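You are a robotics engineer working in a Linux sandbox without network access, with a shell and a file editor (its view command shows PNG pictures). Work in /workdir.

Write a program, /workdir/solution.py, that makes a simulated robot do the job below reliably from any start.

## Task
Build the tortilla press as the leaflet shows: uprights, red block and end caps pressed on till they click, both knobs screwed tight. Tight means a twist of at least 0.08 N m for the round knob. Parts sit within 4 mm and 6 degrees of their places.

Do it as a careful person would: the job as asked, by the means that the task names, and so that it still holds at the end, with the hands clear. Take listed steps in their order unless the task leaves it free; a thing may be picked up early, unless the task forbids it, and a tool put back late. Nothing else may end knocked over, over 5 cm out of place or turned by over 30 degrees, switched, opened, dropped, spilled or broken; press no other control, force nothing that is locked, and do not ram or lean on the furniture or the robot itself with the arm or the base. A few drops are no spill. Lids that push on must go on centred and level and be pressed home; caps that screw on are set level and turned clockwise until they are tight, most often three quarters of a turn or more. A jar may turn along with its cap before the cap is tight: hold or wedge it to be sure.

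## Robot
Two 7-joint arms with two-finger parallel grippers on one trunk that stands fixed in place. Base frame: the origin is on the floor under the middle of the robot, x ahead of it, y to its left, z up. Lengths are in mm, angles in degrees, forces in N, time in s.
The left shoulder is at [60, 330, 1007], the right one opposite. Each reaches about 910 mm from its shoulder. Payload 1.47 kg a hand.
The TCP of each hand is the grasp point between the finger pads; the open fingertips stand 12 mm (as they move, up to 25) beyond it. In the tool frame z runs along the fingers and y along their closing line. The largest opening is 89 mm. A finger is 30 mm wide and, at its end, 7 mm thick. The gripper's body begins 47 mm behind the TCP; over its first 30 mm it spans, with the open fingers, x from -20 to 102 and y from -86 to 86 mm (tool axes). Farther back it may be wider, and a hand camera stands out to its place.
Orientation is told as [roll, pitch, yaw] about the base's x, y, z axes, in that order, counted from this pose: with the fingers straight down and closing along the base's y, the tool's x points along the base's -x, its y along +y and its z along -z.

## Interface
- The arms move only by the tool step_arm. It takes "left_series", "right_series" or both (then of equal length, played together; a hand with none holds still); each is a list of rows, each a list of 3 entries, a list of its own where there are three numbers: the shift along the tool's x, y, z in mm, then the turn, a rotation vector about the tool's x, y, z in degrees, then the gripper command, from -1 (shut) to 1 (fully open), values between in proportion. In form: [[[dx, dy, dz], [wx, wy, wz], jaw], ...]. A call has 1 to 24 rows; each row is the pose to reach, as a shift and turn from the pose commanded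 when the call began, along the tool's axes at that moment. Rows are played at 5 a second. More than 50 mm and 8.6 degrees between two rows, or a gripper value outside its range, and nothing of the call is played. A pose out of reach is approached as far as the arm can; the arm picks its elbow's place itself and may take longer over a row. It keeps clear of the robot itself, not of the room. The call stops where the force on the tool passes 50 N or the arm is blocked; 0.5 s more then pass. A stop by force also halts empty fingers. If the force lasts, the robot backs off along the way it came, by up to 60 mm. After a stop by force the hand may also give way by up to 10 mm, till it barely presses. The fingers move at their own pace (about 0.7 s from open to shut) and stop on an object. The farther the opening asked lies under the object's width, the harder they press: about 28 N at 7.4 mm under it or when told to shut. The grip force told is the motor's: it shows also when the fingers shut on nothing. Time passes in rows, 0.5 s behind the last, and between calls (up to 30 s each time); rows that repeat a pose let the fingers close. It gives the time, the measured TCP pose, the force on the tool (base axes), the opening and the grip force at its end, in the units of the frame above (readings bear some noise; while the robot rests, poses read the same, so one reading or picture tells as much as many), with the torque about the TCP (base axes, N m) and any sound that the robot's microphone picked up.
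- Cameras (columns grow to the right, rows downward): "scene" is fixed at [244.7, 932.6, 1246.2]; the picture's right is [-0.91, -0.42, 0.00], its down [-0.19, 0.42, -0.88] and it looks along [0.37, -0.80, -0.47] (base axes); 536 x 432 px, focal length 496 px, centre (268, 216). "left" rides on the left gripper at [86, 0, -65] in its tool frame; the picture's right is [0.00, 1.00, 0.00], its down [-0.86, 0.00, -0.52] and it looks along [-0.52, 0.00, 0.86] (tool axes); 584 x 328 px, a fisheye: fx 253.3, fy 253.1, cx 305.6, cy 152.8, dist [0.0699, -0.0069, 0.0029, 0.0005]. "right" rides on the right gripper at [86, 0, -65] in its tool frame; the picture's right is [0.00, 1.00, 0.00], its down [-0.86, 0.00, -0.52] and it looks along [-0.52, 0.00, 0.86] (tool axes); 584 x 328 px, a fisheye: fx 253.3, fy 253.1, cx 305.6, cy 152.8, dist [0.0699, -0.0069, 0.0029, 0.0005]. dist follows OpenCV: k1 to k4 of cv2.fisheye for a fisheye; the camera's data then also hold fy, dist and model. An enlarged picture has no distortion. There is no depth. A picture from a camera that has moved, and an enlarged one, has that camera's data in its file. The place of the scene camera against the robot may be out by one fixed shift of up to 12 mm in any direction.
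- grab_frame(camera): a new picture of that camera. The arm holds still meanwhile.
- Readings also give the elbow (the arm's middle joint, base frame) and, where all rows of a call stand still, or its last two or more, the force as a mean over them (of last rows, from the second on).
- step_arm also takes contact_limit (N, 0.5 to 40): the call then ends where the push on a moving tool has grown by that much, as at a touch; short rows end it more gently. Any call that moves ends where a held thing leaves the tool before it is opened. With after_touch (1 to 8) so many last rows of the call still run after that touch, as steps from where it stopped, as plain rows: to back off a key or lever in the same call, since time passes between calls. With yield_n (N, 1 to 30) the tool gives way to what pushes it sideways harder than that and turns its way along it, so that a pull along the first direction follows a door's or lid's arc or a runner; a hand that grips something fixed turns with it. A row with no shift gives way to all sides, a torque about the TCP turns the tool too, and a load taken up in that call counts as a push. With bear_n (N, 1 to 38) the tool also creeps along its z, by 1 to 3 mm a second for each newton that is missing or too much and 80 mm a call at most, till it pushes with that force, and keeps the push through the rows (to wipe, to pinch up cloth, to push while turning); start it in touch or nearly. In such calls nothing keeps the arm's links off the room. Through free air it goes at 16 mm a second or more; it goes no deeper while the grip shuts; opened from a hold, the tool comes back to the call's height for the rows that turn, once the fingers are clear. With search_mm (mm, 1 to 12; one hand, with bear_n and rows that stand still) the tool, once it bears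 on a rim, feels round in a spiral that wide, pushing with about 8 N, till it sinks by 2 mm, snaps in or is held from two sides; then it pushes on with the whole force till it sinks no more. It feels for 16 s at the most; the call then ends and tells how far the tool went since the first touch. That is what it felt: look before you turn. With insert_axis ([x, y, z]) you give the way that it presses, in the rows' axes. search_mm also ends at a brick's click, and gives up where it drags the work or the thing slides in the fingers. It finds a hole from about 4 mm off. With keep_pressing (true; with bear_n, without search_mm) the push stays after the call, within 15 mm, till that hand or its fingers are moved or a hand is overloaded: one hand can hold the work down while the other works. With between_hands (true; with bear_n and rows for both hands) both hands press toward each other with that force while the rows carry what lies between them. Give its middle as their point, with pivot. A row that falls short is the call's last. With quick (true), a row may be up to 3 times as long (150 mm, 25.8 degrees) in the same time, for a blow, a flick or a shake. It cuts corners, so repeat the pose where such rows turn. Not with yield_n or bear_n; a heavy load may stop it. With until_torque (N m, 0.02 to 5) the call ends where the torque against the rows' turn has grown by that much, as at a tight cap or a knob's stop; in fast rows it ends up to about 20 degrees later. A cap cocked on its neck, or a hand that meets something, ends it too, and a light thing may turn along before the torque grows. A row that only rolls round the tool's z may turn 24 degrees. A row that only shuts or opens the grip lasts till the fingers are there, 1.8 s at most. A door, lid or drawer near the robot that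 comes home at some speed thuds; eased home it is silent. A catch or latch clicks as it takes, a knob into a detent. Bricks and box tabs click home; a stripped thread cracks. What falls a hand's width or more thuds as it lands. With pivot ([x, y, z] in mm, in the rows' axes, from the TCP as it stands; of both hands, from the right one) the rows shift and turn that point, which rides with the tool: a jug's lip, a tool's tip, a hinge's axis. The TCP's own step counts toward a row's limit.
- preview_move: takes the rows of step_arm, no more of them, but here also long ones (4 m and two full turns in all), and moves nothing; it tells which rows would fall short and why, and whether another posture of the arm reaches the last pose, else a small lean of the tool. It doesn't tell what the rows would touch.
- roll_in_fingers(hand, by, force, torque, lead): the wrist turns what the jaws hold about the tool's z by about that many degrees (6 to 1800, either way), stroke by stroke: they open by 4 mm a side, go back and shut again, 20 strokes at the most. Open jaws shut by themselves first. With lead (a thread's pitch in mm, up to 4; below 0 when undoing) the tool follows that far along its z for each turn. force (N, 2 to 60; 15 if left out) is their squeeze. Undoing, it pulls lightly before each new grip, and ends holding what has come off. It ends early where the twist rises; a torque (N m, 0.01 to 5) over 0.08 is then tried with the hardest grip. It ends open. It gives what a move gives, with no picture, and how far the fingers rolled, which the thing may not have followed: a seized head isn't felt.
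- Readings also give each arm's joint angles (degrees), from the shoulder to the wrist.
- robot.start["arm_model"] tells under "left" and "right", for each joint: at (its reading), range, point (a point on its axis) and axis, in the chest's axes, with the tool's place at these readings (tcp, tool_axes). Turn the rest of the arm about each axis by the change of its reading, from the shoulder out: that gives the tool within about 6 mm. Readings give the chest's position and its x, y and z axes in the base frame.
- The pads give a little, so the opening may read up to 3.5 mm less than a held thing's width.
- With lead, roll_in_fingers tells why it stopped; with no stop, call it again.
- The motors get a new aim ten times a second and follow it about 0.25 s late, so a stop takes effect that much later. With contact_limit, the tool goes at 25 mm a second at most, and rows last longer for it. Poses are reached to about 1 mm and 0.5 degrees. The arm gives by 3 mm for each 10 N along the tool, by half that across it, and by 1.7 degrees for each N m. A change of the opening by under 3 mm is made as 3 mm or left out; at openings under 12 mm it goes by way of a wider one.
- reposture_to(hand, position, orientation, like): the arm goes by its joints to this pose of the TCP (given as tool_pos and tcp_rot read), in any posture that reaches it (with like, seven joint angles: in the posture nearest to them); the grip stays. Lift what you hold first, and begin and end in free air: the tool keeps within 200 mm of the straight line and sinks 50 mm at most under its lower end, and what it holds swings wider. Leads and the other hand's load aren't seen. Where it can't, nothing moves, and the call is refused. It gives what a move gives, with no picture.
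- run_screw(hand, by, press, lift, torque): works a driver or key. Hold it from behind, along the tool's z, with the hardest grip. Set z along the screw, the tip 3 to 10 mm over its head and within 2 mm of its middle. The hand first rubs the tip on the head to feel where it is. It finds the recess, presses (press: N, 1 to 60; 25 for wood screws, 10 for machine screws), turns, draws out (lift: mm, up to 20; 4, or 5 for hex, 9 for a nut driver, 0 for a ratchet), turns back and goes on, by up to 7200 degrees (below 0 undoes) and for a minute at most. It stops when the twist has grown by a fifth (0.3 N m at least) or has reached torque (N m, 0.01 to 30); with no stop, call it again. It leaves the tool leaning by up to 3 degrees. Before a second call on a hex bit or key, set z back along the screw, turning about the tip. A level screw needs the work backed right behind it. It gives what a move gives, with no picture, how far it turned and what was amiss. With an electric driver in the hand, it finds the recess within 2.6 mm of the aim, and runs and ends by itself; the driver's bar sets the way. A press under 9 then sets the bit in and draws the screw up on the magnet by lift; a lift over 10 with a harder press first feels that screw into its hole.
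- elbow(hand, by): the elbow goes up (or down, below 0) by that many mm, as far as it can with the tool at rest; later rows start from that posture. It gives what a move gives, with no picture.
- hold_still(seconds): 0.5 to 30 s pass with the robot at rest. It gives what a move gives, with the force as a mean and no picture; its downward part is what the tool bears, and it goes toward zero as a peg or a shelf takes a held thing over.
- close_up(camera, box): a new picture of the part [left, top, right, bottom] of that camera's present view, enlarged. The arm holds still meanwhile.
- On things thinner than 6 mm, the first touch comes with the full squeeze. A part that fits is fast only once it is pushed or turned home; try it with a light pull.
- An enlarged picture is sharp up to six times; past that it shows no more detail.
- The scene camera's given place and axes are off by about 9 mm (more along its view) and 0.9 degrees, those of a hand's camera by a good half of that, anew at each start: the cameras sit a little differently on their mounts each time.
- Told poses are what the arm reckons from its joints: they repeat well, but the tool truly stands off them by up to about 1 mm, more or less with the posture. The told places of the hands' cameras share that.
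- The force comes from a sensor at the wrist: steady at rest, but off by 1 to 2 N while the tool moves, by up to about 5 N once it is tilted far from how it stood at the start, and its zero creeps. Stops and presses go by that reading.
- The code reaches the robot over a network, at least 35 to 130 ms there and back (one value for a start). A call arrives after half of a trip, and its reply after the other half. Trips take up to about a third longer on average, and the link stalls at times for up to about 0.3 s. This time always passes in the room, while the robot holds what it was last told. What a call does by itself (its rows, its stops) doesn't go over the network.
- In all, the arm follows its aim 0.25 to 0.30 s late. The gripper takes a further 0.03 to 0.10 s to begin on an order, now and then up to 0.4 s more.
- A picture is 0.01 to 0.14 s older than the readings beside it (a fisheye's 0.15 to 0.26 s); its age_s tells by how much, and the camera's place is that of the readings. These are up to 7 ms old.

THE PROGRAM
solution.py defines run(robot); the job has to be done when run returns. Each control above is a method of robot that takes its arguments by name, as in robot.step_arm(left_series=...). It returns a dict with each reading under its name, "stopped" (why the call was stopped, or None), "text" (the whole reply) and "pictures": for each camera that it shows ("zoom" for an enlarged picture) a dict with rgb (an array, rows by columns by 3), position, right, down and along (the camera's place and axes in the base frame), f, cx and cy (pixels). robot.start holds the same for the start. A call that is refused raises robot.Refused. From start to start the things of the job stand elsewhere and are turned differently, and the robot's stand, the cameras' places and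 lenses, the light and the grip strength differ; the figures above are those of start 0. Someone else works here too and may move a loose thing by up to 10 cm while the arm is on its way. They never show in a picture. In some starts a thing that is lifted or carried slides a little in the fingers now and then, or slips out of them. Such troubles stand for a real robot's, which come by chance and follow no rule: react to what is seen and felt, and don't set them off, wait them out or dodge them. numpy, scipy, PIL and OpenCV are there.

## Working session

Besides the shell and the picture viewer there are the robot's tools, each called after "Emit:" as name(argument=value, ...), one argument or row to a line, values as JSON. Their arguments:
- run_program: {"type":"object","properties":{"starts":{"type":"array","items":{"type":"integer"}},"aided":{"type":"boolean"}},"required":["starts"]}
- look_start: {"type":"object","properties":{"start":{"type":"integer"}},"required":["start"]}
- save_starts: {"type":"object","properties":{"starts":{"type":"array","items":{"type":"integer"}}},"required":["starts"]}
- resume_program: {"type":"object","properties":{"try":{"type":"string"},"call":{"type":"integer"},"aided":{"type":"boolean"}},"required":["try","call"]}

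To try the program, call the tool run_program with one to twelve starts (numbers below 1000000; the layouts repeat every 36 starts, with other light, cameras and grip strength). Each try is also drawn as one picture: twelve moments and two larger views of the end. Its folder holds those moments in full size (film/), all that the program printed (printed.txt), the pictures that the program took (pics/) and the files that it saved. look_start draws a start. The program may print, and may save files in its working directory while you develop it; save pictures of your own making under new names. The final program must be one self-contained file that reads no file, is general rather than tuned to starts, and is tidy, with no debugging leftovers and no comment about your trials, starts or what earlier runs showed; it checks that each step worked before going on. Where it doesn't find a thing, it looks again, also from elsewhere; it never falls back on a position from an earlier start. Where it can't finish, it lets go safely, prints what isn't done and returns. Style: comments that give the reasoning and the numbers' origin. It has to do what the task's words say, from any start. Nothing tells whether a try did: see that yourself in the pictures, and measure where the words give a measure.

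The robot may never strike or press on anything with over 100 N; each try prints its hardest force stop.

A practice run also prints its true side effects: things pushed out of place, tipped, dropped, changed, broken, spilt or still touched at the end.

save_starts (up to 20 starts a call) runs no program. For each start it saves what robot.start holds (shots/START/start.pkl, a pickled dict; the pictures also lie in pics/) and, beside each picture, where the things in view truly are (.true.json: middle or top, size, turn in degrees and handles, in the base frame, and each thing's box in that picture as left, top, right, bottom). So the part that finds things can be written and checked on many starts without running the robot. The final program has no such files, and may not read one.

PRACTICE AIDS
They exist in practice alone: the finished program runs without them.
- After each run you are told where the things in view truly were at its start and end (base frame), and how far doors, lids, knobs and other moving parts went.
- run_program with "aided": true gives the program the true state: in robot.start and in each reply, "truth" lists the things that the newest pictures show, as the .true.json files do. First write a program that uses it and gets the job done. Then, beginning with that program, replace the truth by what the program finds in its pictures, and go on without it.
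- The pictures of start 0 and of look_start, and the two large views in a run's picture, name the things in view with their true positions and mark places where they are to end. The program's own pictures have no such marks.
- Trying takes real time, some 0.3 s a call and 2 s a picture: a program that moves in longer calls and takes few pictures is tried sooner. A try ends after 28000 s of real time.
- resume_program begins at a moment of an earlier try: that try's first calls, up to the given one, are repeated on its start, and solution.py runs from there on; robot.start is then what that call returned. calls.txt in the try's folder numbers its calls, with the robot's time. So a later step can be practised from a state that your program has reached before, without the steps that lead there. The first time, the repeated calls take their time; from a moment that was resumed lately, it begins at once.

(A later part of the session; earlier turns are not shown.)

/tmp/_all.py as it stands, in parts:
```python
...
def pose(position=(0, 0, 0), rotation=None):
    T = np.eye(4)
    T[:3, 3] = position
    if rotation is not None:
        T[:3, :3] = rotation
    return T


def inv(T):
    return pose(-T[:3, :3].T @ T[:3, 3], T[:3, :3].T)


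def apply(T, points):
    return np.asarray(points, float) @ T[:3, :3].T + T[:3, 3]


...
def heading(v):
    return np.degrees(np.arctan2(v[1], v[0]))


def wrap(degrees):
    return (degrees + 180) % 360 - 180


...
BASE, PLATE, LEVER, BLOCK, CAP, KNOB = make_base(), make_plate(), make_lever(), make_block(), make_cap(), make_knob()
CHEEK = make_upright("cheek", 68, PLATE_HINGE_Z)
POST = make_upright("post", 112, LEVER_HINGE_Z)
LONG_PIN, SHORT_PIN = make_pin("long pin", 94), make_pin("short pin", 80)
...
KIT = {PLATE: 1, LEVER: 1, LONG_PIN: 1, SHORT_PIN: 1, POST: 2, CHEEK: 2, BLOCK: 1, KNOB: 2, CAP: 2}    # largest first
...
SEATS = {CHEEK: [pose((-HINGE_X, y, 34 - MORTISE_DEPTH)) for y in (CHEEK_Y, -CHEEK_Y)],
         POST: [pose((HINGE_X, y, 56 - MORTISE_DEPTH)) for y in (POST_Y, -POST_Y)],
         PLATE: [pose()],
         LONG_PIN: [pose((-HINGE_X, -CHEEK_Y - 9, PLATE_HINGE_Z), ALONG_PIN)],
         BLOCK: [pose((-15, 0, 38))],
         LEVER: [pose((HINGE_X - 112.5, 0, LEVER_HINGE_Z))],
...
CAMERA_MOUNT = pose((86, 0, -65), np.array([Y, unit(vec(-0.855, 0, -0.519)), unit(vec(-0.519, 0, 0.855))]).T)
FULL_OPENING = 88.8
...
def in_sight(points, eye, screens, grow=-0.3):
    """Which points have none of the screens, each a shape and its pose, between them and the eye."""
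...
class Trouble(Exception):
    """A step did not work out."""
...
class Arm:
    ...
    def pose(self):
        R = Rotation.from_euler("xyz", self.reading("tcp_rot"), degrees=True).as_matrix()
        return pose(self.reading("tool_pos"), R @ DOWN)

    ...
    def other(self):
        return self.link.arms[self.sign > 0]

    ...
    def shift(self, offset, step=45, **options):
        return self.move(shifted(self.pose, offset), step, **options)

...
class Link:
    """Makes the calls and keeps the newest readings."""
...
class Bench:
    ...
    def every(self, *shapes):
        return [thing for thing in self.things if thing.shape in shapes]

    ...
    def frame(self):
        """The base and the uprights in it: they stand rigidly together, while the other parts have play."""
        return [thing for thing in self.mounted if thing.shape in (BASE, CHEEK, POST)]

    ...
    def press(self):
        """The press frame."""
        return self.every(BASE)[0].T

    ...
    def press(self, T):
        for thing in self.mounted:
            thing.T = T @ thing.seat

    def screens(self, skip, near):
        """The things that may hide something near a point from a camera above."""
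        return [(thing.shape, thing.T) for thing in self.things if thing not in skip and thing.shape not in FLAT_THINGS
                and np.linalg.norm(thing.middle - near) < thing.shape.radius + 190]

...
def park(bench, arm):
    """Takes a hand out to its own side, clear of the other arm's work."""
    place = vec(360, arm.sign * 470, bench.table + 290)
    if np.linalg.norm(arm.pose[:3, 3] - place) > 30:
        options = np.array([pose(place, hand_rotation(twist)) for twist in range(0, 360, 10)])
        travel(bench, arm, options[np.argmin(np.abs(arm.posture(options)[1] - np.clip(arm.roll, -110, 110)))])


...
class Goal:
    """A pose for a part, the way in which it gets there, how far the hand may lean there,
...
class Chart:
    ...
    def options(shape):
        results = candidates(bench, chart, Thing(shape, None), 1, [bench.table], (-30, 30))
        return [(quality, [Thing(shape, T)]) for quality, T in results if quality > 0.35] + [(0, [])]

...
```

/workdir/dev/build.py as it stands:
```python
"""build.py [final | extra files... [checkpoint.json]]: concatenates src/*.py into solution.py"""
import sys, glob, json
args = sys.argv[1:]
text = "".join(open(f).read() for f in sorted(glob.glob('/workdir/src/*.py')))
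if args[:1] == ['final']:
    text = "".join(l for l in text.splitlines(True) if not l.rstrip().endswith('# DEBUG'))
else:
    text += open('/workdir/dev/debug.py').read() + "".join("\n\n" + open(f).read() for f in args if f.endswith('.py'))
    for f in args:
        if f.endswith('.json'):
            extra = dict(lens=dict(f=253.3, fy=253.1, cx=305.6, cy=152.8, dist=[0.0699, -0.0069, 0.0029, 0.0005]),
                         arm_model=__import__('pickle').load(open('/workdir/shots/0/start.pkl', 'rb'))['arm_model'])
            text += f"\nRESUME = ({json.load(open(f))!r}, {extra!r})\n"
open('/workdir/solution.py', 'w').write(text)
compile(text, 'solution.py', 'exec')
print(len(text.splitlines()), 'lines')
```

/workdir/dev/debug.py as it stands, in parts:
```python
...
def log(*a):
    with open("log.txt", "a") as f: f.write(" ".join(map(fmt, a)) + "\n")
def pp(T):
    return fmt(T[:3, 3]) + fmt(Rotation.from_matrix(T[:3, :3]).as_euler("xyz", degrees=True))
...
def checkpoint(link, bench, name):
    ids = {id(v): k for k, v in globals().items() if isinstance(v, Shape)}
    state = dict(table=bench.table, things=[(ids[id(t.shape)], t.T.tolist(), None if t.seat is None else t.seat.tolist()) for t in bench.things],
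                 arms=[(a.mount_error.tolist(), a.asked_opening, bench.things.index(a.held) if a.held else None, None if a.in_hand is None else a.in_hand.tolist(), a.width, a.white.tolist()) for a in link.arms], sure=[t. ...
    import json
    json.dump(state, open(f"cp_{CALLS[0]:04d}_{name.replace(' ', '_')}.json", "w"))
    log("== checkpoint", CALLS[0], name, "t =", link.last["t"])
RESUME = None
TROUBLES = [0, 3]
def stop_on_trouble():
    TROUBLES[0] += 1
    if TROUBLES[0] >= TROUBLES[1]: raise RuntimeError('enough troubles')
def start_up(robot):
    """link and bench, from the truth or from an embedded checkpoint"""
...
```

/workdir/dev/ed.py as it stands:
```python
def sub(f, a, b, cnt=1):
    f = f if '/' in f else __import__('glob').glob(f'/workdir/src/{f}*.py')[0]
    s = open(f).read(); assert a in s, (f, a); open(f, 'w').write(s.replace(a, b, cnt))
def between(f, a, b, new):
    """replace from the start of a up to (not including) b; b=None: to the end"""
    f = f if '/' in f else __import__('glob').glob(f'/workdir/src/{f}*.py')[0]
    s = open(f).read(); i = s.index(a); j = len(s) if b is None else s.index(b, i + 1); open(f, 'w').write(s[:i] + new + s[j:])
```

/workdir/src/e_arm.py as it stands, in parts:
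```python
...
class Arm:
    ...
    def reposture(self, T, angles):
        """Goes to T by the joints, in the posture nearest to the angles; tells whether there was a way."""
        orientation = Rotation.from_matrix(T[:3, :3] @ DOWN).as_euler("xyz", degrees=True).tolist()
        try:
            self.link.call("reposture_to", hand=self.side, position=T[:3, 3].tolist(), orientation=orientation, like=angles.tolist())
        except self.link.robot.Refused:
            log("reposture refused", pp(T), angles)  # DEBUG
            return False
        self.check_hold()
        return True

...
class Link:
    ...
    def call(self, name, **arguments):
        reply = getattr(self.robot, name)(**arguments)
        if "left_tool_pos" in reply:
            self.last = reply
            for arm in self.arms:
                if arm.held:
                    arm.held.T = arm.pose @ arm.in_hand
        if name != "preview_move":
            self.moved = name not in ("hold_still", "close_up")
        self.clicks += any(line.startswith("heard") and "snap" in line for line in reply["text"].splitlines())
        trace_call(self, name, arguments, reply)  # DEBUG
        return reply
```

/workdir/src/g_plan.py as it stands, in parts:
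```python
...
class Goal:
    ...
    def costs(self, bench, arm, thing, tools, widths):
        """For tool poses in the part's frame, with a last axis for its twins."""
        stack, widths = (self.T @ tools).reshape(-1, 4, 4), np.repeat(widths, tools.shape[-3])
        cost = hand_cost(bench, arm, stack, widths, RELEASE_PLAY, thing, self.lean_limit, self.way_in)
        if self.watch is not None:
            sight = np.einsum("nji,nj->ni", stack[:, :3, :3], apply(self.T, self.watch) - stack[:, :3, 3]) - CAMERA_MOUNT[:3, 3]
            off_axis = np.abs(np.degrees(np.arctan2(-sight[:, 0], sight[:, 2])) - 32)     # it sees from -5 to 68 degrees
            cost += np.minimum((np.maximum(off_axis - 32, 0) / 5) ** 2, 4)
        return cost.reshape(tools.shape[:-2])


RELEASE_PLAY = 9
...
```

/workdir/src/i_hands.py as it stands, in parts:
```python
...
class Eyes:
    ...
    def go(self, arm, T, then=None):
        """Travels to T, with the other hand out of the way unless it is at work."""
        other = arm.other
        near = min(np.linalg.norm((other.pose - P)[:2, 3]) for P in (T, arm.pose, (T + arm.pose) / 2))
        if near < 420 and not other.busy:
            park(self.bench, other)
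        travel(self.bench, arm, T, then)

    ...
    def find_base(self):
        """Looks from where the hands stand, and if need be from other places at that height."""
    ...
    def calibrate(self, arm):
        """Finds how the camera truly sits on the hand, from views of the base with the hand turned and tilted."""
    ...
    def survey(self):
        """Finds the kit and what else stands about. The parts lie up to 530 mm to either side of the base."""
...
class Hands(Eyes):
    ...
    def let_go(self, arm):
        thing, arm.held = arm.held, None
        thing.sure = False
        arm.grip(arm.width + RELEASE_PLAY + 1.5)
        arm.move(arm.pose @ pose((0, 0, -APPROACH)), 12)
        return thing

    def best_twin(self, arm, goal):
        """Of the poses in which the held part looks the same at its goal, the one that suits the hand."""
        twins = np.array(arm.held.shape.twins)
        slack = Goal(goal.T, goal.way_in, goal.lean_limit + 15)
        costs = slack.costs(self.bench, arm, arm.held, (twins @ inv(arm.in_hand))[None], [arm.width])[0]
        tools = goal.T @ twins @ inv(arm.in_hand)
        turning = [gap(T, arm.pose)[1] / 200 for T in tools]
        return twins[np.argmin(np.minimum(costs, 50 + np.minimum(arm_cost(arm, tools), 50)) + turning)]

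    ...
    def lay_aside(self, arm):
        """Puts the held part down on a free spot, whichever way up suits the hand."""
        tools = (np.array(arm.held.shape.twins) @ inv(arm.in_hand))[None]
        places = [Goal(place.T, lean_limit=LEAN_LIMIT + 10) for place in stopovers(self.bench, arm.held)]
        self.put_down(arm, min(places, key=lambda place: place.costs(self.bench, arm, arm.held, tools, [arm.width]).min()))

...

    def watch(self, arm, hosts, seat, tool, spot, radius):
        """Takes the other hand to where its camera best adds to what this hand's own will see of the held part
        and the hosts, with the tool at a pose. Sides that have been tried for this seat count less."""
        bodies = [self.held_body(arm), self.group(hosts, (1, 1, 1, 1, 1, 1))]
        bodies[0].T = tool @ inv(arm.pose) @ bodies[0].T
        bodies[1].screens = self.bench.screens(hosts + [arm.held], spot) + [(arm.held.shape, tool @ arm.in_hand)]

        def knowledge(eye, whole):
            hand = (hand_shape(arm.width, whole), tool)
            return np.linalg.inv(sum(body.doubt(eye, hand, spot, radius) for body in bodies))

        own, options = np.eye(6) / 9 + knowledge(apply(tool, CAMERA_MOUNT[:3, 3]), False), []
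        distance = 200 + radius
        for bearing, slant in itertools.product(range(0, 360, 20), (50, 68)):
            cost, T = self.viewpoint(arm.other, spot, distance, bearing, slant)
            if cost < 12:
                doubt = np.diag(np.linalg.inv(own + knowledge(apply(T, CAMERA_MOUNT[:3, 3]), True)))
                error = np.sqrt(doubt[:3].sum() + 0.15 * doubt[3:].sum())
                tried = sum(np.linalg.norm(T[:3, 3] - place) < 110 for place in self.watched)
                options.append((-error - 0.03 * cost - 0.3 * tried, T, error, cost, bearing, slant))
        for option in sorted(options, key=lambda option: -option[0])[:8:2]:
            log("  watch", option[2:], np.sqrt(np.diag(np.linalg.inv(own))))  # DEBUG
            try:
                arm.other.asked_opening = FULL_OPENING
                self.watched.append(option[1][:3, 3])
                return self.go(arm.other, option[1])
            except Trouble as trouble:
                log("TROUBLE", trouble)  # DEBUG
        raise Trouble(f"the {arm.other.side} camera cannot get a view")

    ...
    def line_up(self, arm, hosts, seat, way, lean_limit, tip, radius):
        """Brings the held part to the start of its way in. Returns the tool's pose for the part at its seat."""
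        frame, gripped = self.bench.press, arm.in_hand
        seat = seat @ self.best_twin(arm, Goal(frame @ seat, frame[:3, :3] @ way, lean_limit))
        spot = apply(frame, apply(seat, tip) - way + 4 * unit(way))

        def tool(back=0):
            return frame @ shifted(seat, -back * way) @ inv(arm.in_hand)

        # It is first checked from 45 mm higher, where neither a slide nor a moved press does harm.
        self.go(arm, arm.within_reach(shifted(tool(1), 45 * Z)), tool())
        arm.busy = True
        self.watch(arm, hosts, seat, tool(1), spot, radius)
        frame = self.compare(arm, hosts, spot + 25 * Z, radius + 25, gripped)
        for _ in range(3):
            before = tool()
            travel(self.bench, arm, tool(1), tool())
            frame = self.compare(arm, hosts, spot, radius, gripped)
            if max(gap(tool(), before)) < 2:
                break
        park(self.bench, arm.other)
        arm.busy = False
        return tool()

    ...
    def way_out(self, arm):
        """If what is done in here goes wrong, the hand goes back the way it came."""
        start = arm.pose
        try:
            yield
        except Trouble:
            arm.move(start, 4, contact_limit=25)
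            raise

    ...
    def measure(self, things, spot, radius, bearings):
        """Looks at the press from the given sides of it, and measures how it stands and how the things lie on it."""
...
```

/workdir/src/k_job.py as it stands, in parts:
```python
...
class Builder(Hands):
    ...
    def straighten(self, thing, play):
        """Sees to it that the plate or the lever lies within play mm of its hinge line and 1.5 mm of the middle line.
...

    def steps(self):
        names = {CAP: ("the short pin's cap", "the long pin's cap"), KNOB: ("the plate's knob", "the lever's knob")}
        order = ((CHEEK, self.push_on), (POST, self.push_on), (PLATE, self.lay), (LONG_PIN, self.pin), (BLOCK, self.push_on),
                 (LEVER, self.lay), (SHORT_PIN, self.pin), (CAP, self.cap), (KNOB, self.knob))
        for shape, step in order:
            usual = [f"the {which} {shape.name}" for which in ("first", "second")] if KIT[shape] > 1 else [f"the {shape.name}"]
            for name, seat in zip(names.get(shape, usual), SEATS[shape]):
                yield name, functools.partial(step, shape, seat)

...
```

View /tmp/m.jpg

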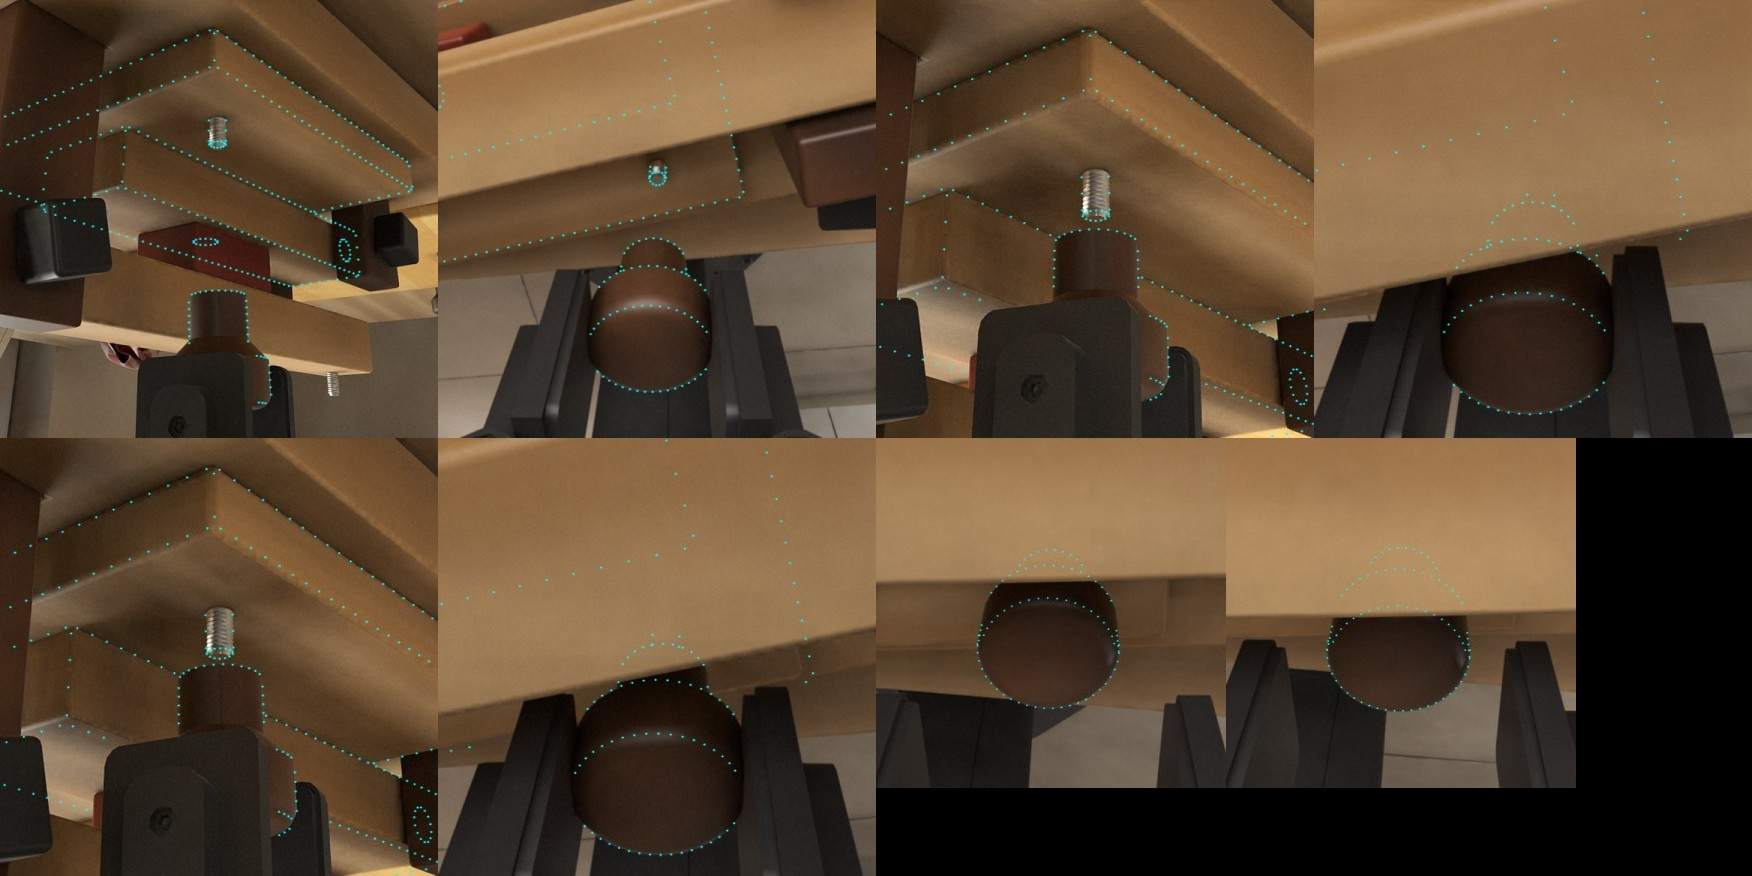

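```bash
cd /workdir && cat > /tmp/e.py <<'EOF'
import sys; sys.path.insert(0, '/workdir/dev')
from ed import *
sub('g', '''            cost += np.minimum((np.maximum(off_axis - 32, 0) / 5) ** 2, 4)
''', '''            cost += np.minimum((np.maximum(off_axis - 32, 0) / 5) ** 2, 4)
            spot, eyes = apply(self.T, self.watch) - self.way_in, (stack @ CAMERA_MOUNT)[:, :3, 3] - self.way_in
            cost += 2 * ~in_sight(eyes, spot, bench.screens([thing], spot))
''')
sub('i', 'slack = Goal(goal.T, goal.way_in, goal.lean_limit + 15)', 'slack = Goal(goal.T, goal.way_in, goal.lean_limit + 15, goal.watch)')
sub('i', 'Goal(frame @ seat, frame[:3, :3] @ way, lean_limit))', 'Goal(frame @ seat, frame[:3, :3] @ way, lean_limit, tip))')
sub('i', 'def watch(self, arm, hosts, seat, tool, spot, radius):', 'def watch(self, arm, hosts, tool, spot, radius):')
sub('i', 'self.watch(arm, hosts, seat, tool(1), spot, radius)', 'self.watch(arm, hosts, tool(1), spot, radius)')
sub('i', '''                options.append((-error - 0.03 * cost - 0.3 * tried, T, error, cost, bearing, slant))
        for option in sorted(options, key=lambda option: -option[0])[:8:2]:
            log("  watch", option[2:], np.sqrt(np.diag(np.linalg.inv(own))))  # DEBUG
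            try:
                arm.other.asked_opening = FULL_OPENING
                self.watched.append(option[1][:3, 3])
                return self.go(arm.other, option[1])
            except Trouble as trouble:
                log("TROUBLE", trouble)  # DEBUG
''', '''                options.append((error + 0.03 * cost + 0.3 * tried, T))
        arm.other.asked_opening = FULL_OPENING
        for cost, T in sorted(options, key=lambda option: option[0])[:8:2]:
            log("  watch", cost, pp(T), np.sqrt(np.diag(np.linalg.inv(own))))  # DEBUG
            self.watched.append(T[:3, 3])
            with contextlib.suppress(Trouble):
                return self.go(arm.other, T)
''')
sub('e', '''        reply = getattr(self.robot, name)(**arguments)
''', '''        try:
            reply = getattr(self.robot, name)(**arguments)
        except self.robot.Refused as refusal:
            log("REFUSED", name, refusal)  # DEBUG
            raise Trouble(f"{name} was refused: {refusal}") from refusal
''')
sub('e', '''        except self.link.robot.Refused:
            log("reposture refused", pp(T), angles)  # DEBUG
''', '''        except Trouble:
''')
between('k', '    def steps(self):', None, '''    def look_round(self):
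        self.bench.things.clear()
        self.find_base()
        for arm in self.arms:
            self.calibrate(arm)
        self.survey()

    def steps(self):
        """What is to be done, in the leaflet's order: a name and a function for each step."""
        yield "finding the kit", self.look_round
        yield "setting the base straight", functools.partial(slide_base, self)
        names = {CAP: ("the short pin's cap", "the long pin's cap"), KNOB: ("the plate's knob", "the lever's knob")}
        order = ((CHEEK, self.push_on), (POST, self.push_on), (PLATE, self.lay), (LONG_PIN, self.pin), (BLOCK, self.push_on),
                 (LEVER, self.lay), (SHORT_PIN, self.pin), (CAP, self.cap), (KNOB, self.knob))
        for shape, step in order:
            usual = [f"the {which} {shape.name}" for which in ("first", "second")] if KIT[shape] > 1 else [f"the {shape.name}"]
            for name, seat in zip(names.get(shape, usual), SEATS[shape]):
                yield name, functools.partial(step, shape, seat)

    def attempt(self, name, step):
        """Does a step, and tells whether it worked. After a failure it looks at the press anew;
        after two, a held part is laid down and taken again."""
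        self.watched, self.clicks = [], self.link.clicks
        for self.failures in range(8):
            try:
                if self.failures and self.bench.every(*KIT):
                    self.measure([], 0 * Z, 170, (-90,))
                for arm in self.arms:
                    if arm.held and self.failures and self.failures % 2 == 0:
                        self.lay_aside(arm)
                step()
                return True
            except Exception as trouble:    # whatever went wrong, the hands have to be looked after
                print(f"{name}: {trouble}")
                log("TROUBLE", name, trouble if isinstance(trouble, Trouble) else traceback.format_exc(limit=-3))  # DEBUG
                stop_on_trouble()  # DEBUG
                for arm in self.arms:
                    arm.busy = False
        return False

    def leave(self):
        """Puts down what is still held, and takes both hands clear."""
        for arm in self.arms:
            with contextlib.suppress(Trouble):
                if arm.held:
                    self.lay_aside(arm)
            with contextlib.suppress(Trouble):
                if arm.held:    # then on whatever is under it
                    arm.shift((self.bench.table - arm.pose[2, 3]) * Z, 3, contact_limit=3)
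                    self.let_go(arm)
            with contextlib.suppress(Trouble):
                if self.bench.things:
                    park(self.bench, arm)


def run(robot):
    builder = Builder(Link(robot), Bench())
    steps = list(builder.steps())
    builder, steps = resumed(builder, steps)  # DEBUG
    while steps and builder.attempt(*steps[0]):
        checkpoint(builder.link, builder.bench, steps[0][0].replace("'", ""))  # DEBUG
        steps.pop(0)
    builder.leave()
    print("Not done: " + ", ".join(name for name, _ in steps) if steps else "The press is built.")
''')
s = open('/workdir/dev/debug.py').read()
s += '''def resumed(builder, steps):
    if RESUME is None: return builder, steps
    link, bench = start_up(builder.link.robot)
    builder = Builder(link, bench); builder.centre = bench.press[:3, 3]
    steps = list(builder.steps())
    return builder, steps[len(bench.mounted) + (len(bench.mounted) > 1 or abs(wrap(heading(bench.press[:3, 0]) + 90)) < 9):]
def prepare_start(robot):
    if RESUME is not None:
        extra = RESUME[1]
        robot.start.setdefault("pictures", {})
        for side in ("left", "right"): robot.start["pictures"][side] = dict(extra["lens"], rgb=np.zeros((328, 584, 3)))
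        robot.start["arm_model"] = extra["arm_model"]
_run = run
def run(robot):
    prepare_start(robot)
    try: _run(robot)
    except Enough: log("enough troubles")
'''
s = s.replace("raise RuntimeError('enough troubles')", "raise Enough()").replace("RESUME = None\n", "RESUME = None\nclass Enough(BaseException): pass\n").replace("TROUBLES = [0, 3]", "TROUBLES = [0, 6]")
open('/workdir/dev/debug.py', 'w').write(s)
EOF
python3 /tmp/e.py; python3 dev/build.py
```

```text
2539 lines
```

Emit:
run_program(
  starts=[2,3,6,8,10,11],
)

```text
start 2: the program ran to its end; ended at 824 s after 555 calls; force stops 0; side effects: none; picture: runs/026_start2/film.png
truly, at the start (base frame, mm): press base middle [531.0, -56.0, 757.0], turned -115.0 degrees; press plate middle [568.0, 373.0, 769.0], turned 140.0 degrees; press lever middle [626.0, -524.0, 767.0], turned 123.0 degrees; long pin middle [549.0, -297.0, 760.0], turned -90.0 degrees; short pin middle [542.0, -351.0, 760.0], turned -90.0 degrees; short cheek middle [381.0, 295.0, 759.0], turned 176.0 degrees; short cheek middle [376.0, 429.0, 755.0], turned 164.0 degrees; tall post middle [734.0, -354.0, 754.0], turned -16.0 degrees; tall post middle [702.0, -245.0, 756.0], turned 11.0 degrees; pressure block middle [432.0, 213.0, 766.0], turned 1.0 degrees; red end cap middle [424.0, -297.0, 760.0], turned -90.0 degrees; red end cap middle [424.0, -351.0, 760.0], turned -90.0 degrees; round knob middle [567.0, 205.0, 766.0], turned 24.0 degrees; round knob middle [696.0, 201.0, 766.0], turned -28.0 degrees; press plate board middle [540.0, 285.0, 750.0], turned -90.0 degrees; cork rest middle [630.0, 198.0, 758.0], turned -90.0 degrees
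truly, at the end (base frame, mm): press base middle [541.0, -19.0, 757.0], turned -98.0 degrees; press plate middle [544.0, 6.0, 793.0], turned -97.0 degrees; press lever middle [626.0, -524.0, 767.0], turned 123.0 degrees; long pin middle [549.0, -297.0, 760.0], turned -90.0 degrees; short pin middle [542.0, -351.0, 760.0], turned -90.0 degrees; short cheek middle [523.0, 90.0, 786.0], turned 82.0 degrees; short cheek middle [587.0, 81.0, 786.0], turned 82.0 degrees; tall post middle [502.0, -119.0, 808.0], turned 83.0 degrees; tall post middle [552.0, -126.0, 808.0], turned 82.0 degrees; pressure block middle [432.0, 213.0, 766.0], turned 1.0 degrees; red end cap middle [424.0, -297.0, 760.0], turned -90.0 degrees; red end cap middle [424.0, -351.0, 760.0], turned -90.0 degrees; round knob middle [567.0, 205.0, 766.0], turned 24.0 degrees; round knob middle [696.0, 201.0, 766.0], turned -28.0 degrees; cork rest middle [630.0, 198.0, 758.0], turned -90.0 degrees; press leaflet middle [873.0, 4.0, 873.0], turned -93.0 degrees
the first cheek: the cheek did not click
the plate: the right camera cannot get a view
the plate: the right camera cannot get a view
the plate: the plate slipped out of the fingers
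the plate: the plate does not lie straight
the plate: the plate does not lie straight

start 3: the program ran to its end; ended at 1111 s after 756 calls; force stops 0; side effects: none; picture: runs/026_start3/film.png
truly, at the start (base frame, mm): press base middle [578.0, 80.0, 757.0], turned -6.0 degrees; press plate middle [610.0, 499.0, 769.0], turned 35.0 degrees; press lever middle [510.0, -434.0, 766.0], turned 142.0 degrees; long pin middle [599.0, -197.0, 760.0], turned -90.0 degrees; short pin middle [592.0, -251.0, 760.0], turned -90.0 degrees; short cheek middle [414.0, 483.0, 756.0], turned -4.0 degrees; short cheek middle [411.0, 355.0, 757.0], turned -4.0 degrees; tall post middle [738.0, -310.0, 759.0], turned -61.0 degrees; tall post middle [654.0, -132.0, 749.0], turned -78.0 degrees; pressure block middle [670.0, 294.0, 769.0], turned -2.0 degrees; red end cap middle [474.0, -197.0, 760.0], turned -90.0 degrees; red end cap middle [474.0, -251.0, 760.0], turned -90.0 degrees; round knob middle [635.0, 346.0, 766.0], turned 12.0 degrees; round knob middle [470.0, 322.0, 766.0], turned 114.0 degrees; press plate board middle [583.0, 385.0, 750.0], turned -92.0 degrees; cork rest middle [670.0, 294.0, 758.0], turned -92.0 degrees
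truly, at the end (base frame, mm): press base middle [563.0, 70.0, 757.0], turned -84.0 degrees; press plate middle [562.0, 416.0, 782.0], turned -29.0 degrees; press lever middle [510.0, -434.0, 766.0], turned 142.0 degrees; long pin middle [599.0, -197.0, 760.0], turned -90.0 degrees; short pin middle [592.0, -251.0, 760.0], turned -90.0 degrees; short cheek middle [583.0, 178.0, 786.0], turned 96.0 degrees; short cheek middle [520.0, 171.0, 786.0], turned 96.0 degrees; tall post middle [600.0, -31.0, 808.0], turned 96.0 degrees; tall post middle [550.0, -37.0, 808.0], turned 97.0 degrees; pressure block middle [670.0, 294.0, 769.0], turned -2.0 degrees; red end cap middle [474.0, -197.0, 760.0], turned -90.0 degrees; red end cap middle [474.0, -251.0, 760.0], turned -90.0 degrees; round knob middle [635.0, 346.0, 766.0], turned 12.0 degrees; round knob middle [470.0, 322.0, 766.0], turned 114.0 degrees; press lever board middle [590.0, -285.0, 750.0], turned -90.0 degrees; yellow t-shirt middle [919.0, -485.0, 775.0], its own corners (two of the hem, then the upper outer ends) [[839.0, -480.0, 742.0], [914.0, -462.0, 741.0], [936.0, -583.0, 741.0], [859.0, -412.0, 743.0]], the middle of its top edge [1011.0, -537.0, 742.0], 17% lying open
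the second cheek: the cheek did not click
the plate: the plate does not go between the uprights
the plate: the plate does not go between the uprights
the plate: the plate does not go between the uprights
the plate: the plate does not go between the uprights
the plate: a plate is nowhere to be seen

start 6: the program ran to its end; ended at 794 s after 539 calls; force stops 0; side effects: none; picture: runs/026_start6/film.png
truly, at the start (base frame, mm): press base middle [508.0, -137.0, 757.0], turned -84.0 degrees; press plate middle [691.0, 267.0, 769.0], turned -180.0 degrees; press lever middle [577.0, -642.0, 766.0], turned -91.0 degrees; long pin middle [549.0, -397.0, 760.0], turned -90.0 degrees; short pin middle [542.0, -451.0, 760.0], turned -90.0 degrees; short cheek middle [460.0, 328.0, 755.0], turned 161.0 degrees; short cheek middle [544.0, 207.0, 759.0], turned -172.0 degrees; tall post middle [709.0, -317.0, 752.0], turned -118.0 degrees; tall post middle [765.0, -476.0, 749.0], turned -14.0 degrees; pressure block middle [630.0, 98.0, 769.0], turned 0.0 degrees; red end cap middle [424.0, -397.0, 760.0], turned -90.0 degrees; red end cap middle [424.0, -451.0, 760.0], turned -90.0 degrees; round knob middle [380.0, 176.0, 766.0], turned -37.0 degrees; round knob middle [520.0, 97.0, 766.0], turned 90.0 degrees; press plate board middle [540.0, 185.0, 750.0], turned -90.0 degrees; cork rest middle [630.0, 98.0, 758.0], turned -90.0 degrees
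truly, at the end (base frame, mm): press base middle [534.0, -122.0, 757.0], turned -92.0 degrees; press plate middle [535.0, -98.0, 793.0], turned -92.0 degrees; press lever middle [577.0, -642.0, 766.0], turned -91.0 degrees; long pin middle [549.0, -397.0, 760.0], turned -90.0 degrees; short pin middle [542.0, -451.0, 760.0], turned -90.0 degrees; short cheek middle [505.0, -16.0, 786.0], turned 88.0 degrees; short cheek middle [569.0, -19.0, 786.0], turned 88.0 degrees; tall post middle [555.0, -228.0, 808.0], turned 88.0 degrees; tall post middle [505.0, -227.0, 808.0], turned 88.0 degrees; pressure block middle [630.0, 98.0, 769.0], turned 0.0 degrees; red end cap middle [424.0, -397.0, 760.0], turned -90.0 degrees; red end cap middle [424.0, -451.0, 760.0], turned -90.0 degrees; round knob middle [380.0, 176.0, 766.0], turned -37.0 degrees; round knob middle [520.0, 97.0, 766.0], turned 90.0 degrees; cork rest middle [630.0, 98.0, 758.0], turned -90.0 degrees; press leaflet middle [873.0, -157.0, 873.0], turned -94.0 degrees
the second cheek: the left hand finds no way to its place
the plate: the plate does not lie straight
the plate: the plate does not lie straight
the plate: the plate does not lie straight
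the plate: the plate does not lie straight
the plate: the plate does not lie straight

start 8: the program ran to its end; ended at 604 s after 399 calls; force stops 0; side effects: none; picture: runs/026_start8/film.png
truly, at the start (base frame, mm): press base middle [649.0, -14.0, 757.0], turned 37.0 degrees; press plate middle [667.0, 430.0, 769.0], turned 69.0 degrees; press lever middle [671.0, -434.0, 768.0], turned 128.0 degrees; long pin middle [649.0, -247.0, 760.0], turned -90.0 degrees; short pin middle [642.0, -301.0, 760.0], turned -90.0 degrees; short cheek middle [531.0, 304.0, 759.0], turned 117.0 degrees; short cheek middle [462.0, 350.0, 757.0], turned -4.0 degrees; tall post middle [906.0, -259.0, 749.0], turned 68.0 degrees; tall post middle [804.0, -351.0, 759.0], turned 137.0 degrees; pressure block middle [721.0, 247.0, 769.0], turned -2.0 degrees; red end cap middle [524.0, -247.0, 760.0], turned -90.0 degrees; red end cap middle [524.0, -301.0, 760.0], turned -90.0 degrees; round knob middle [567.0, 247.0, 766.0], turned -138.0 degrees; round knob middle [499.0, 473.0, 756.0], turned -80.0 degrees; press plate board middle [634.0, 337.0, 750.0], turned -92.0 degrees; cork rest middle [721.0, 247.0, 758.0], turned -92.0 degrees
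truly, at the end (base frame, mm): press base middle [572.0, -18.0, 757.0], turned -86.0 degrees; press plate middle [667.0, 430.0, 769.0], turned 69.0 degrees; press lever middle [671.0, -434.0, 768.0], turned 128.0 degrees; long pin middle [649.0, -247.0, 760.0], turned -90.0 degrees; short pin middle [642.0, -301.0, 760.0], turned -90.0 degrees; short cheek middle [597.0, 89.0, 786.0], turned 94.0 degrees; short cheek middle [533.0, 85.0, 786.0], turned -86.0 degrees; tall post middle [906.0, -259.0, 749.0], turned 68.0 degrees; tall post middle [804.0, -351.0, 759.0], turned 137.0 degrees; pressure block middle [721.0, 247.0, 769.0], turned -2.0 degrees; red end cap middle [524.0, -247.0, 760.0], turned -90.0 degrees; red end cap middle [524.0, -301.0, 760.0], turned -90.0 degrees; round knob middle [564.0, 247.0, 766.0], turned -137.0 degrees; round knob middle [499.0, 473.0, 756.0], turned -80.0 degrees; press lever board middle [640.0, -335.0, 750.0], turned -90.0 degrees; cork rest middle [721.0, 247.0, 758.0], turned -92.0 degrees
solution.py:2178: UserWarning: Gimbal lock detected. Setting third angle to zero since it is not possible to uniquely determine all angles.
  arm = holding[0] if holding else self.take(shape, Goal(press @ seat, press[:3, :3] @ way, lean_limit, tip))
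the second cheek: the cheek did not click
the second cheek: the cheek did not click
the second cheek: the cheek did not click
the first post: the left camera cannot get a view
the first post: the left camera cannot get a view
the first post: the left camera cannot get a view

start 10: the program ran to its end; ended at 920 s after 589 calls; force stops 0; side effects: none; picture: runs/026_start10/film.png
truly, at the start (base frame, mm): press base middle [556.0, 14.0, 757.0], turned -50.0 degrees; press plate middle [602.0, 362.0, 769.0], turned 1.0 degrees; press lever middle [518.0, -454.0, 768.0], turned -120.0 degrees; long pin middle [549.0, -247.0, 760.0], turned -90.0 degrees; short pin middle [542.0, -301.0, 760.0], turned -90.0 degrees; short cheek middle [435.0, 457.0, 757.0], turned -109.0 degrees; short cheek middle [599.0, 474.0, 755.0], turned 73.0 degrees; tall post middle [579.0, -199.0, 755.0], turned 82.0 degrees; tall post middle [732.0, -330.0, 756.0], turned 138.0 degrees; pressure block middle [652.0, 246.0, 769.0], turned 1.0 degrees; red end cap middle [424.0, -247.0, 760.0], turned -90.0 degrees; red end cap middle [424.0, -301.0, 760.0], turned -90.0 degrees; round knob middle [408.0, 265.0, 766.0], turned 9.0 degrees; round knob middle [404.0, 379.0, 766.0], turned -47.0 degrees; press plate board middle [560.0, 332.0, 750.0], turned -89.0 degrees; cork rest middle [652.0, 246.0, 758.0], turned -89.0 degrees
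truly, at the end (base frame, mm): press base middle [571.0, 10.0, 757.0], turned -83.0 degrees; press plate middle [569.0, 36.0, 793.0], turned -83.0 degrees; press lever middle [518.0, -454.0, 768.0], turned -120.0 degrees; long pin middle [549.0, -247.0, 760.0], turned -90.0 degrees; short pin middle [542.0, -301.0, 760.0], turned -90.0 degrees; short cheek middle [591.0, 118.0, 786.0], turned 97.0 degrees; short cheek middle [527.0, 111.0, 786.0], turned 97.0 degrees; tall post middle [608.0, -91.0, 808.0], turned 97.0 degrees; tall post middle [558.0, -97.0, 808.0], turned 97.0 degrees; pressure block middle [652.0, 246.0, 769.0], turned 1.0 degrees; red end cap middle [424.0, -247.0, 760.0], turned -90.0 degrees; red end cap middle [424.0, -301.0, 760.0], turned -90.0 degrees; round knob middle [408.0, 265.0, 766.0], turned 9.0 degrees; round knob middle [404.0, 379.0, 766.0], turned -47.0 degrees; cork rest middle [652.0, 246.0, 758.0], turned -89.0 degrees; press leaflet middle [854.0, -34.0, 873.0], turned -82.0 degrees
the first cheek: the cheek did not click
the plate: the plate does not lie straight
the plate: the plate does not lie straight
the plate: the plate does not lie straight
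the plate: the plate does not lie straight
the plate: the plate does not lie straight

start 11: the program ran to its end; ended at 1030 s after 631 calls; force stops 0; side effects: press hinge pin is still touched; picture: runs/026_start11/film.png
truly, at the start (base frame, mm): press base middle [548.0, -128.0, 757.0], turned 91.0 degrees; press plate middle [624.0, 265.0, 769.0], turned -75.0 degrees; press lever middle [536.0, -541.0, 768.0], turned 173.0 degrees; long pin middle [549.0, -397.0, 760.0], turned -90.0 degrees; short pin middle [542.0, -451.0, 760.0], turned -90.0 degrees; short cheek middle [453.0, 326.0, 754.0], turned -77.0 degrees; short cheek middle [363.0, 112.0, 757.0], turned 121.0 degrees; tall post middle [744.0, -427.0, 755.0], turned -56.0 degrees; tall post middle [620.0, -333.0, 749.0], turned -100.0 degrees; pressure block middle [469.0, 194.0, 766.0], turned 19.0 degrees; red end cap middle [424.0, -397.0, 760.0], turned -90.0 degrees; red end cap middle [424.0, -451.0, 760.0], turned -90.0 degrees; round knob middle [384.0, 237.0, 766.0], turned 7.0 degrees; round knob middle [457.0, 127.0, 766.0], turned 132.0 degrees; press plate board middle [540.0, 185.0, 750.0], turned -90.0 degrees; cork rest middle [630.0, 98.0, 758.0], turned -90.0 degrees
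truly, at the end (base frame, mm): press base middle [573.0, -115.0, 757.0], turned -101.0 degrees; press plate middle [575.0, -93.0, 793.0], turned -102.0 degrees; press lever middle [536.0, -541.0, 768.0], turned 173.0 degrees; long pin middle [405.0, -433.0, 1017.0], turned -50.0 degrees; short pin middle [542.0, -451.0, 760.0], turned -90.0 degrees; short cheek middle [562.0, -6.0, 786.0], turned 79.0 degrees; short cheek middle [625.0, -18.0, 786.0], turned 79.0 degrees; tall post middle [577.0, -223.0, 808.0], turned 79.0 degrees; tall post middle [527.0, -213.0, 808.0], turned -101.0 degrees; pressure block middle [469.0, 194.0, 766.0], turned 19.0 degrees; red end cap middle [424.0, -397.0, 760.0], turned -90.0 degrees; red end cap middle [424.0, -451.0, 760.0], turned -90.0 degrees; round knob middle [384.0, 237.0, 766.0], turned 7.0 degrees; round knob middle [457.0, 127.0, 766.0], turned 132.0 degrees; press leaflet middle [838.0, -133.0, 873.0], turned -96.0 degrees; cork rest middle [630.0, 98.0, 758.0], turned -90.0 degrees
the first cheek: the cheek did not click
the second post: the post did not click
the second post: the post did not click
the second post: the post did not click
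the long pin: the long pin does not go through
the long pin: the plate does not lie straight
```

```bash
cd /workdir
grep -h -B9 "did not click" runs/026_start{2,8,11}/log.txt | cut -c1-170 | head -90
```

```text
   advance 12.50 [-0.1 0.4 12.1] [0.1 0.2 -0.1] [0 0.2 0] False
   advance 8 [0.2 0 10.3] [0.3 -0.1 -0.1] [-1.7 0.9 4.3] False
   advance 0 [0.1 -0.2 -2.2] [-0.1 0.2 -0.2] [-0.3 0.3 0.1] False
unwind left [-36.8 30 66.3 132.1 -112.3 35 -70] False
   advance 14 [-0.5 0.1 12.9] [0.1 0.1 -0.4] [-0.1 0 0.1] False
   advance -4 [0.1 0.5 0.8] [0 0 0.1] [0.3 0 0.3] True
   bear 14 [2 -0.3 1 0 -0.4 0.1] [-2.6 3.1 14] 0
   bear 26 [2.2 -0.4 0.9 0 -0.3 0.1] [-9.4 6.5 25.6] 0
   bear 38 [2.2 -0.4 0.9 0 -0.3 0.1] [-16.2 9.6 38.4] 0
TROUBLE the first cheek the cheek did not click
--
   advance 12.50 [-0.1 0.5 12] [-0.3 0.2 0.3] [0.2 -0.1 0.3] False
   advance 8 [-0.5 -0.3 9.9] [-0.2 0.2 -0.2] [-0.8 0 2.9] False
   advance 0 [-0.3 -0.4 9.6] [0 0.2 0.1] [0 -0.3 1] True
   feel in stopped in row 3 (left hand): it sank and bears again, or is held from two sides; the commanded pose is now the measured one [-0.4 0.2 -9.6 -0.4 0.5 0.4] [-0.5
   advance 14 [0.2 0.3 14.5] [0 0.2 -0.2] [-0.3 0.2 0.4] False
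   advance -4 [0.2 0.2 1.2] [-0.2 -0.1 0.3] [-0.3 0.2 0.8] True
   bear 14 [1.9 -0.6 1.2 -0.2 -0.5 0.4] [-3.7 1.9 14.2] 0
   bear 26 [2 -0.6 1.1 -0.2 -0.5 0.4] [-9.7 5.1 26.4] 0
   bear 38 [2 -0.7 1 -0.2 -0.5 0.4] [-15.6 8.4 38.9] 0
TROUBLE the second cheek the cheek did not click
  press [0.4 0.1 0.1 -0.1 -0.1 0] 0.88 1
search cheek ((0.59 -0.33) (0.59 -0.33) (0.58 0.81) (0.58 -0.13) (0.57 0.23) (0.57 0.22) (0.55 -0.49) (0.54 -0.44))
inspect cheek 2 0.81 [533.5 84.8 787][-0.2 0.3 -85.4] (1.34 0.98)
unwind left [-49 57.8 86.9 118.7 -63.9 57.7 -174.6] False
   advance 14 [0.5 -0.4 14] [0.1 0.1 -0.1] [0.3 -0.1 -0.1] False
   advance -4 [0.5 0.2 1.3] [0.1 0 -0.1] [0.1 -0.1 0.2] True
   bear 14 [2 -0.6 1.2 0 -0.3 -0.1] [-3.6 1.4 14] 0
   bear 26 [2 -0.6 1.2 0 -0.3 -0.1] [-9.5 4.6 26.1] 0
   bear 38 [2 -0.6 1.1 0 -0.2 -0.1] [-15.6 7.9 38.5] 0
TROUBLE the second cheek the cheek did not click
unwind left [26.2 19.4 1.2 110.9 -0.6 49.8 121.4] False
  press [-0.1 -0.2 -0.1 0 0 0] 0.88 1
   advance 14 [0.4 0.2 14.8] [-0.2 0.1 -0.3] [0 0.2 0.2] False
   advance -4 [0.2 0.1 1.6] [-0.2 0.1 -0.3] [-0.2 0.2 0.8] True
   bear 14 [1.9 -0.5 1.3 -0.1 -0.1 -0.2] [-3.6 1.6 13.8] 0
   bear 26 [1.9 -0.5 1.3 -0.1 -0.1 -0.2] [-9.8 4.4 26.3] 0
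   bear 38 [2 -0.5 1.2 -0.1 0 -0.2] [-15.8 7.6 38.5] 0
TROUBLE the second cheek the cheek did not click
--
   advance 12.50 [0.6 0.1 13.5] [0 0 0.2] [0.2 0 0] False
   advance 8 [-0.2 0 7.2] [0 0 0.2] [0.1 -0.6 0.2] False
   advance 0 [-0.2 0.2 0] [0 0.1 -0.3] [-0.1 -1.9 -0.7] False
unwind left [161.6 -43 -111.5 122.3 -107.3 58.5 -67.7] False
   advance 14 [-0.5 0.1 15] [0 0.1 -0.1] [0 0 0.3] False
   advance -4 [0.2 0.5 1.3] [0.1 -0.6 -0.1] [-0.2 0.1 0.5] True
   bear 14 [2.4 -0.3 0.9 0 -1 0] [-2.2 2.5 13.3] 0
   bear 26 [2.4 -0.3 0.9 0 -1 0] [-9 7 26.6] 0
   bear 38 [2.5 -0.3 0.8 0 -1 0] [-15.1 11.2 38.6] 0
TROUBLE the first cheek the cheek did not click
--
   advance 14.50 [-0.1 0 14.5] [-0.1 -0.3 0.2] [0.1 0.2 0.3] False
   advance 12.50 [0.1 0 12.2] [-0.1 -0.3 0.2] [-0.2 0.3 0.4] False
   advance 8 [0.4 0 7.2] [-0.3 0.5 -0.3] [-0.1 -0.7 0.3] False
   advance 0 [0.3 -0.1 0.7] [0 0 -0.3] [-0.5 -1.5 1] False
   advance 14 [-0.8 0.7 12.5] [-0.3 0.2 0] [0.4 0.2 0.1] False
   advance -4 [0 0.6 -0.8] [-0.3 0.2 0] [0.3 0.3 0.5] True
   bear 14 [3.5 0.4 -0.9 -0.1 -0.2 0] [-0.5 -0.7 14.2] 0
   bear 26 [3.6 0.4 -1 -0.1 -0.2 0] [-6.7 -1.6 26.1] 0
   bear 38 [3.6 0.6 -1.1 -0.2 -0.2 0] [-12.2 -3 37] 0
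TROUBLE the second post the post did not click
  press [-0.8 -4.5 1.2 -0.1 0.1 -0.3] 0.84 1
unwind right [89.5 75.9 -107.2 129.4 83.4 93 93] False
search post ((0.66 -0.71) (0.66 -0.70) (0.65 -0.51) (0.65 -0.53) (0.61 -0.01) (0.60 0.23) (0.60 0.21) (0.58 -0.10))
inspect post 2 0.83 [522.3 -226.1 809.3][-0.3 0 -91.9] (2.91 1.29)
   advance 14 [0.2 -0.1 14.1] [0.1 -0.2 -0.1] [-0.4 -0.5 -0.1] False
   advance -4 [0 0.5 -2.3] [0.1 -0.3 -0.1] [-0.5 -0.9 2.6] False
   bear 14 [3.2 0.2 -2.3 0 -0.4 -0.1] [-1 -0.6 13.7] 0
   bear 26 [3.4 0.3 -2.3 0 -0.5 -0.1] [-6.5 -2.7 26.5] 0
   bear 38 [3.4 0.3 -2.4 0 -0.4 -0.1] [-13.8 -3.6 37.8] 0
TROUBLE the second post the post did not click
  press [0.2 2.2 -0.6 0.1 0 0.5] 0.84 1
   advance 14 [0.6 -0.3 13.1] [0 0.1 0] [0.1 0.2 1.1] False
   advance -4 [0.6 0.7 -1.4] [0 0.1 0] [-0.1 -0.3 1.9] True
   bear 14 [3.4 -0.3 -1.5 -0.1 -0.6 0] [-0.8 -0.3 13.8] 0
   bear 26 [3.7 -0.2 -1.6 -0.1 -0.6 0] [-6.7 -2.8 26.3] 0
   bear 38 [3.7 -0.2 -1.7 -0.1 -0.6 0] [-12.2 -4.3 37.3] 0
TROUBLE the second post the post did not click
```

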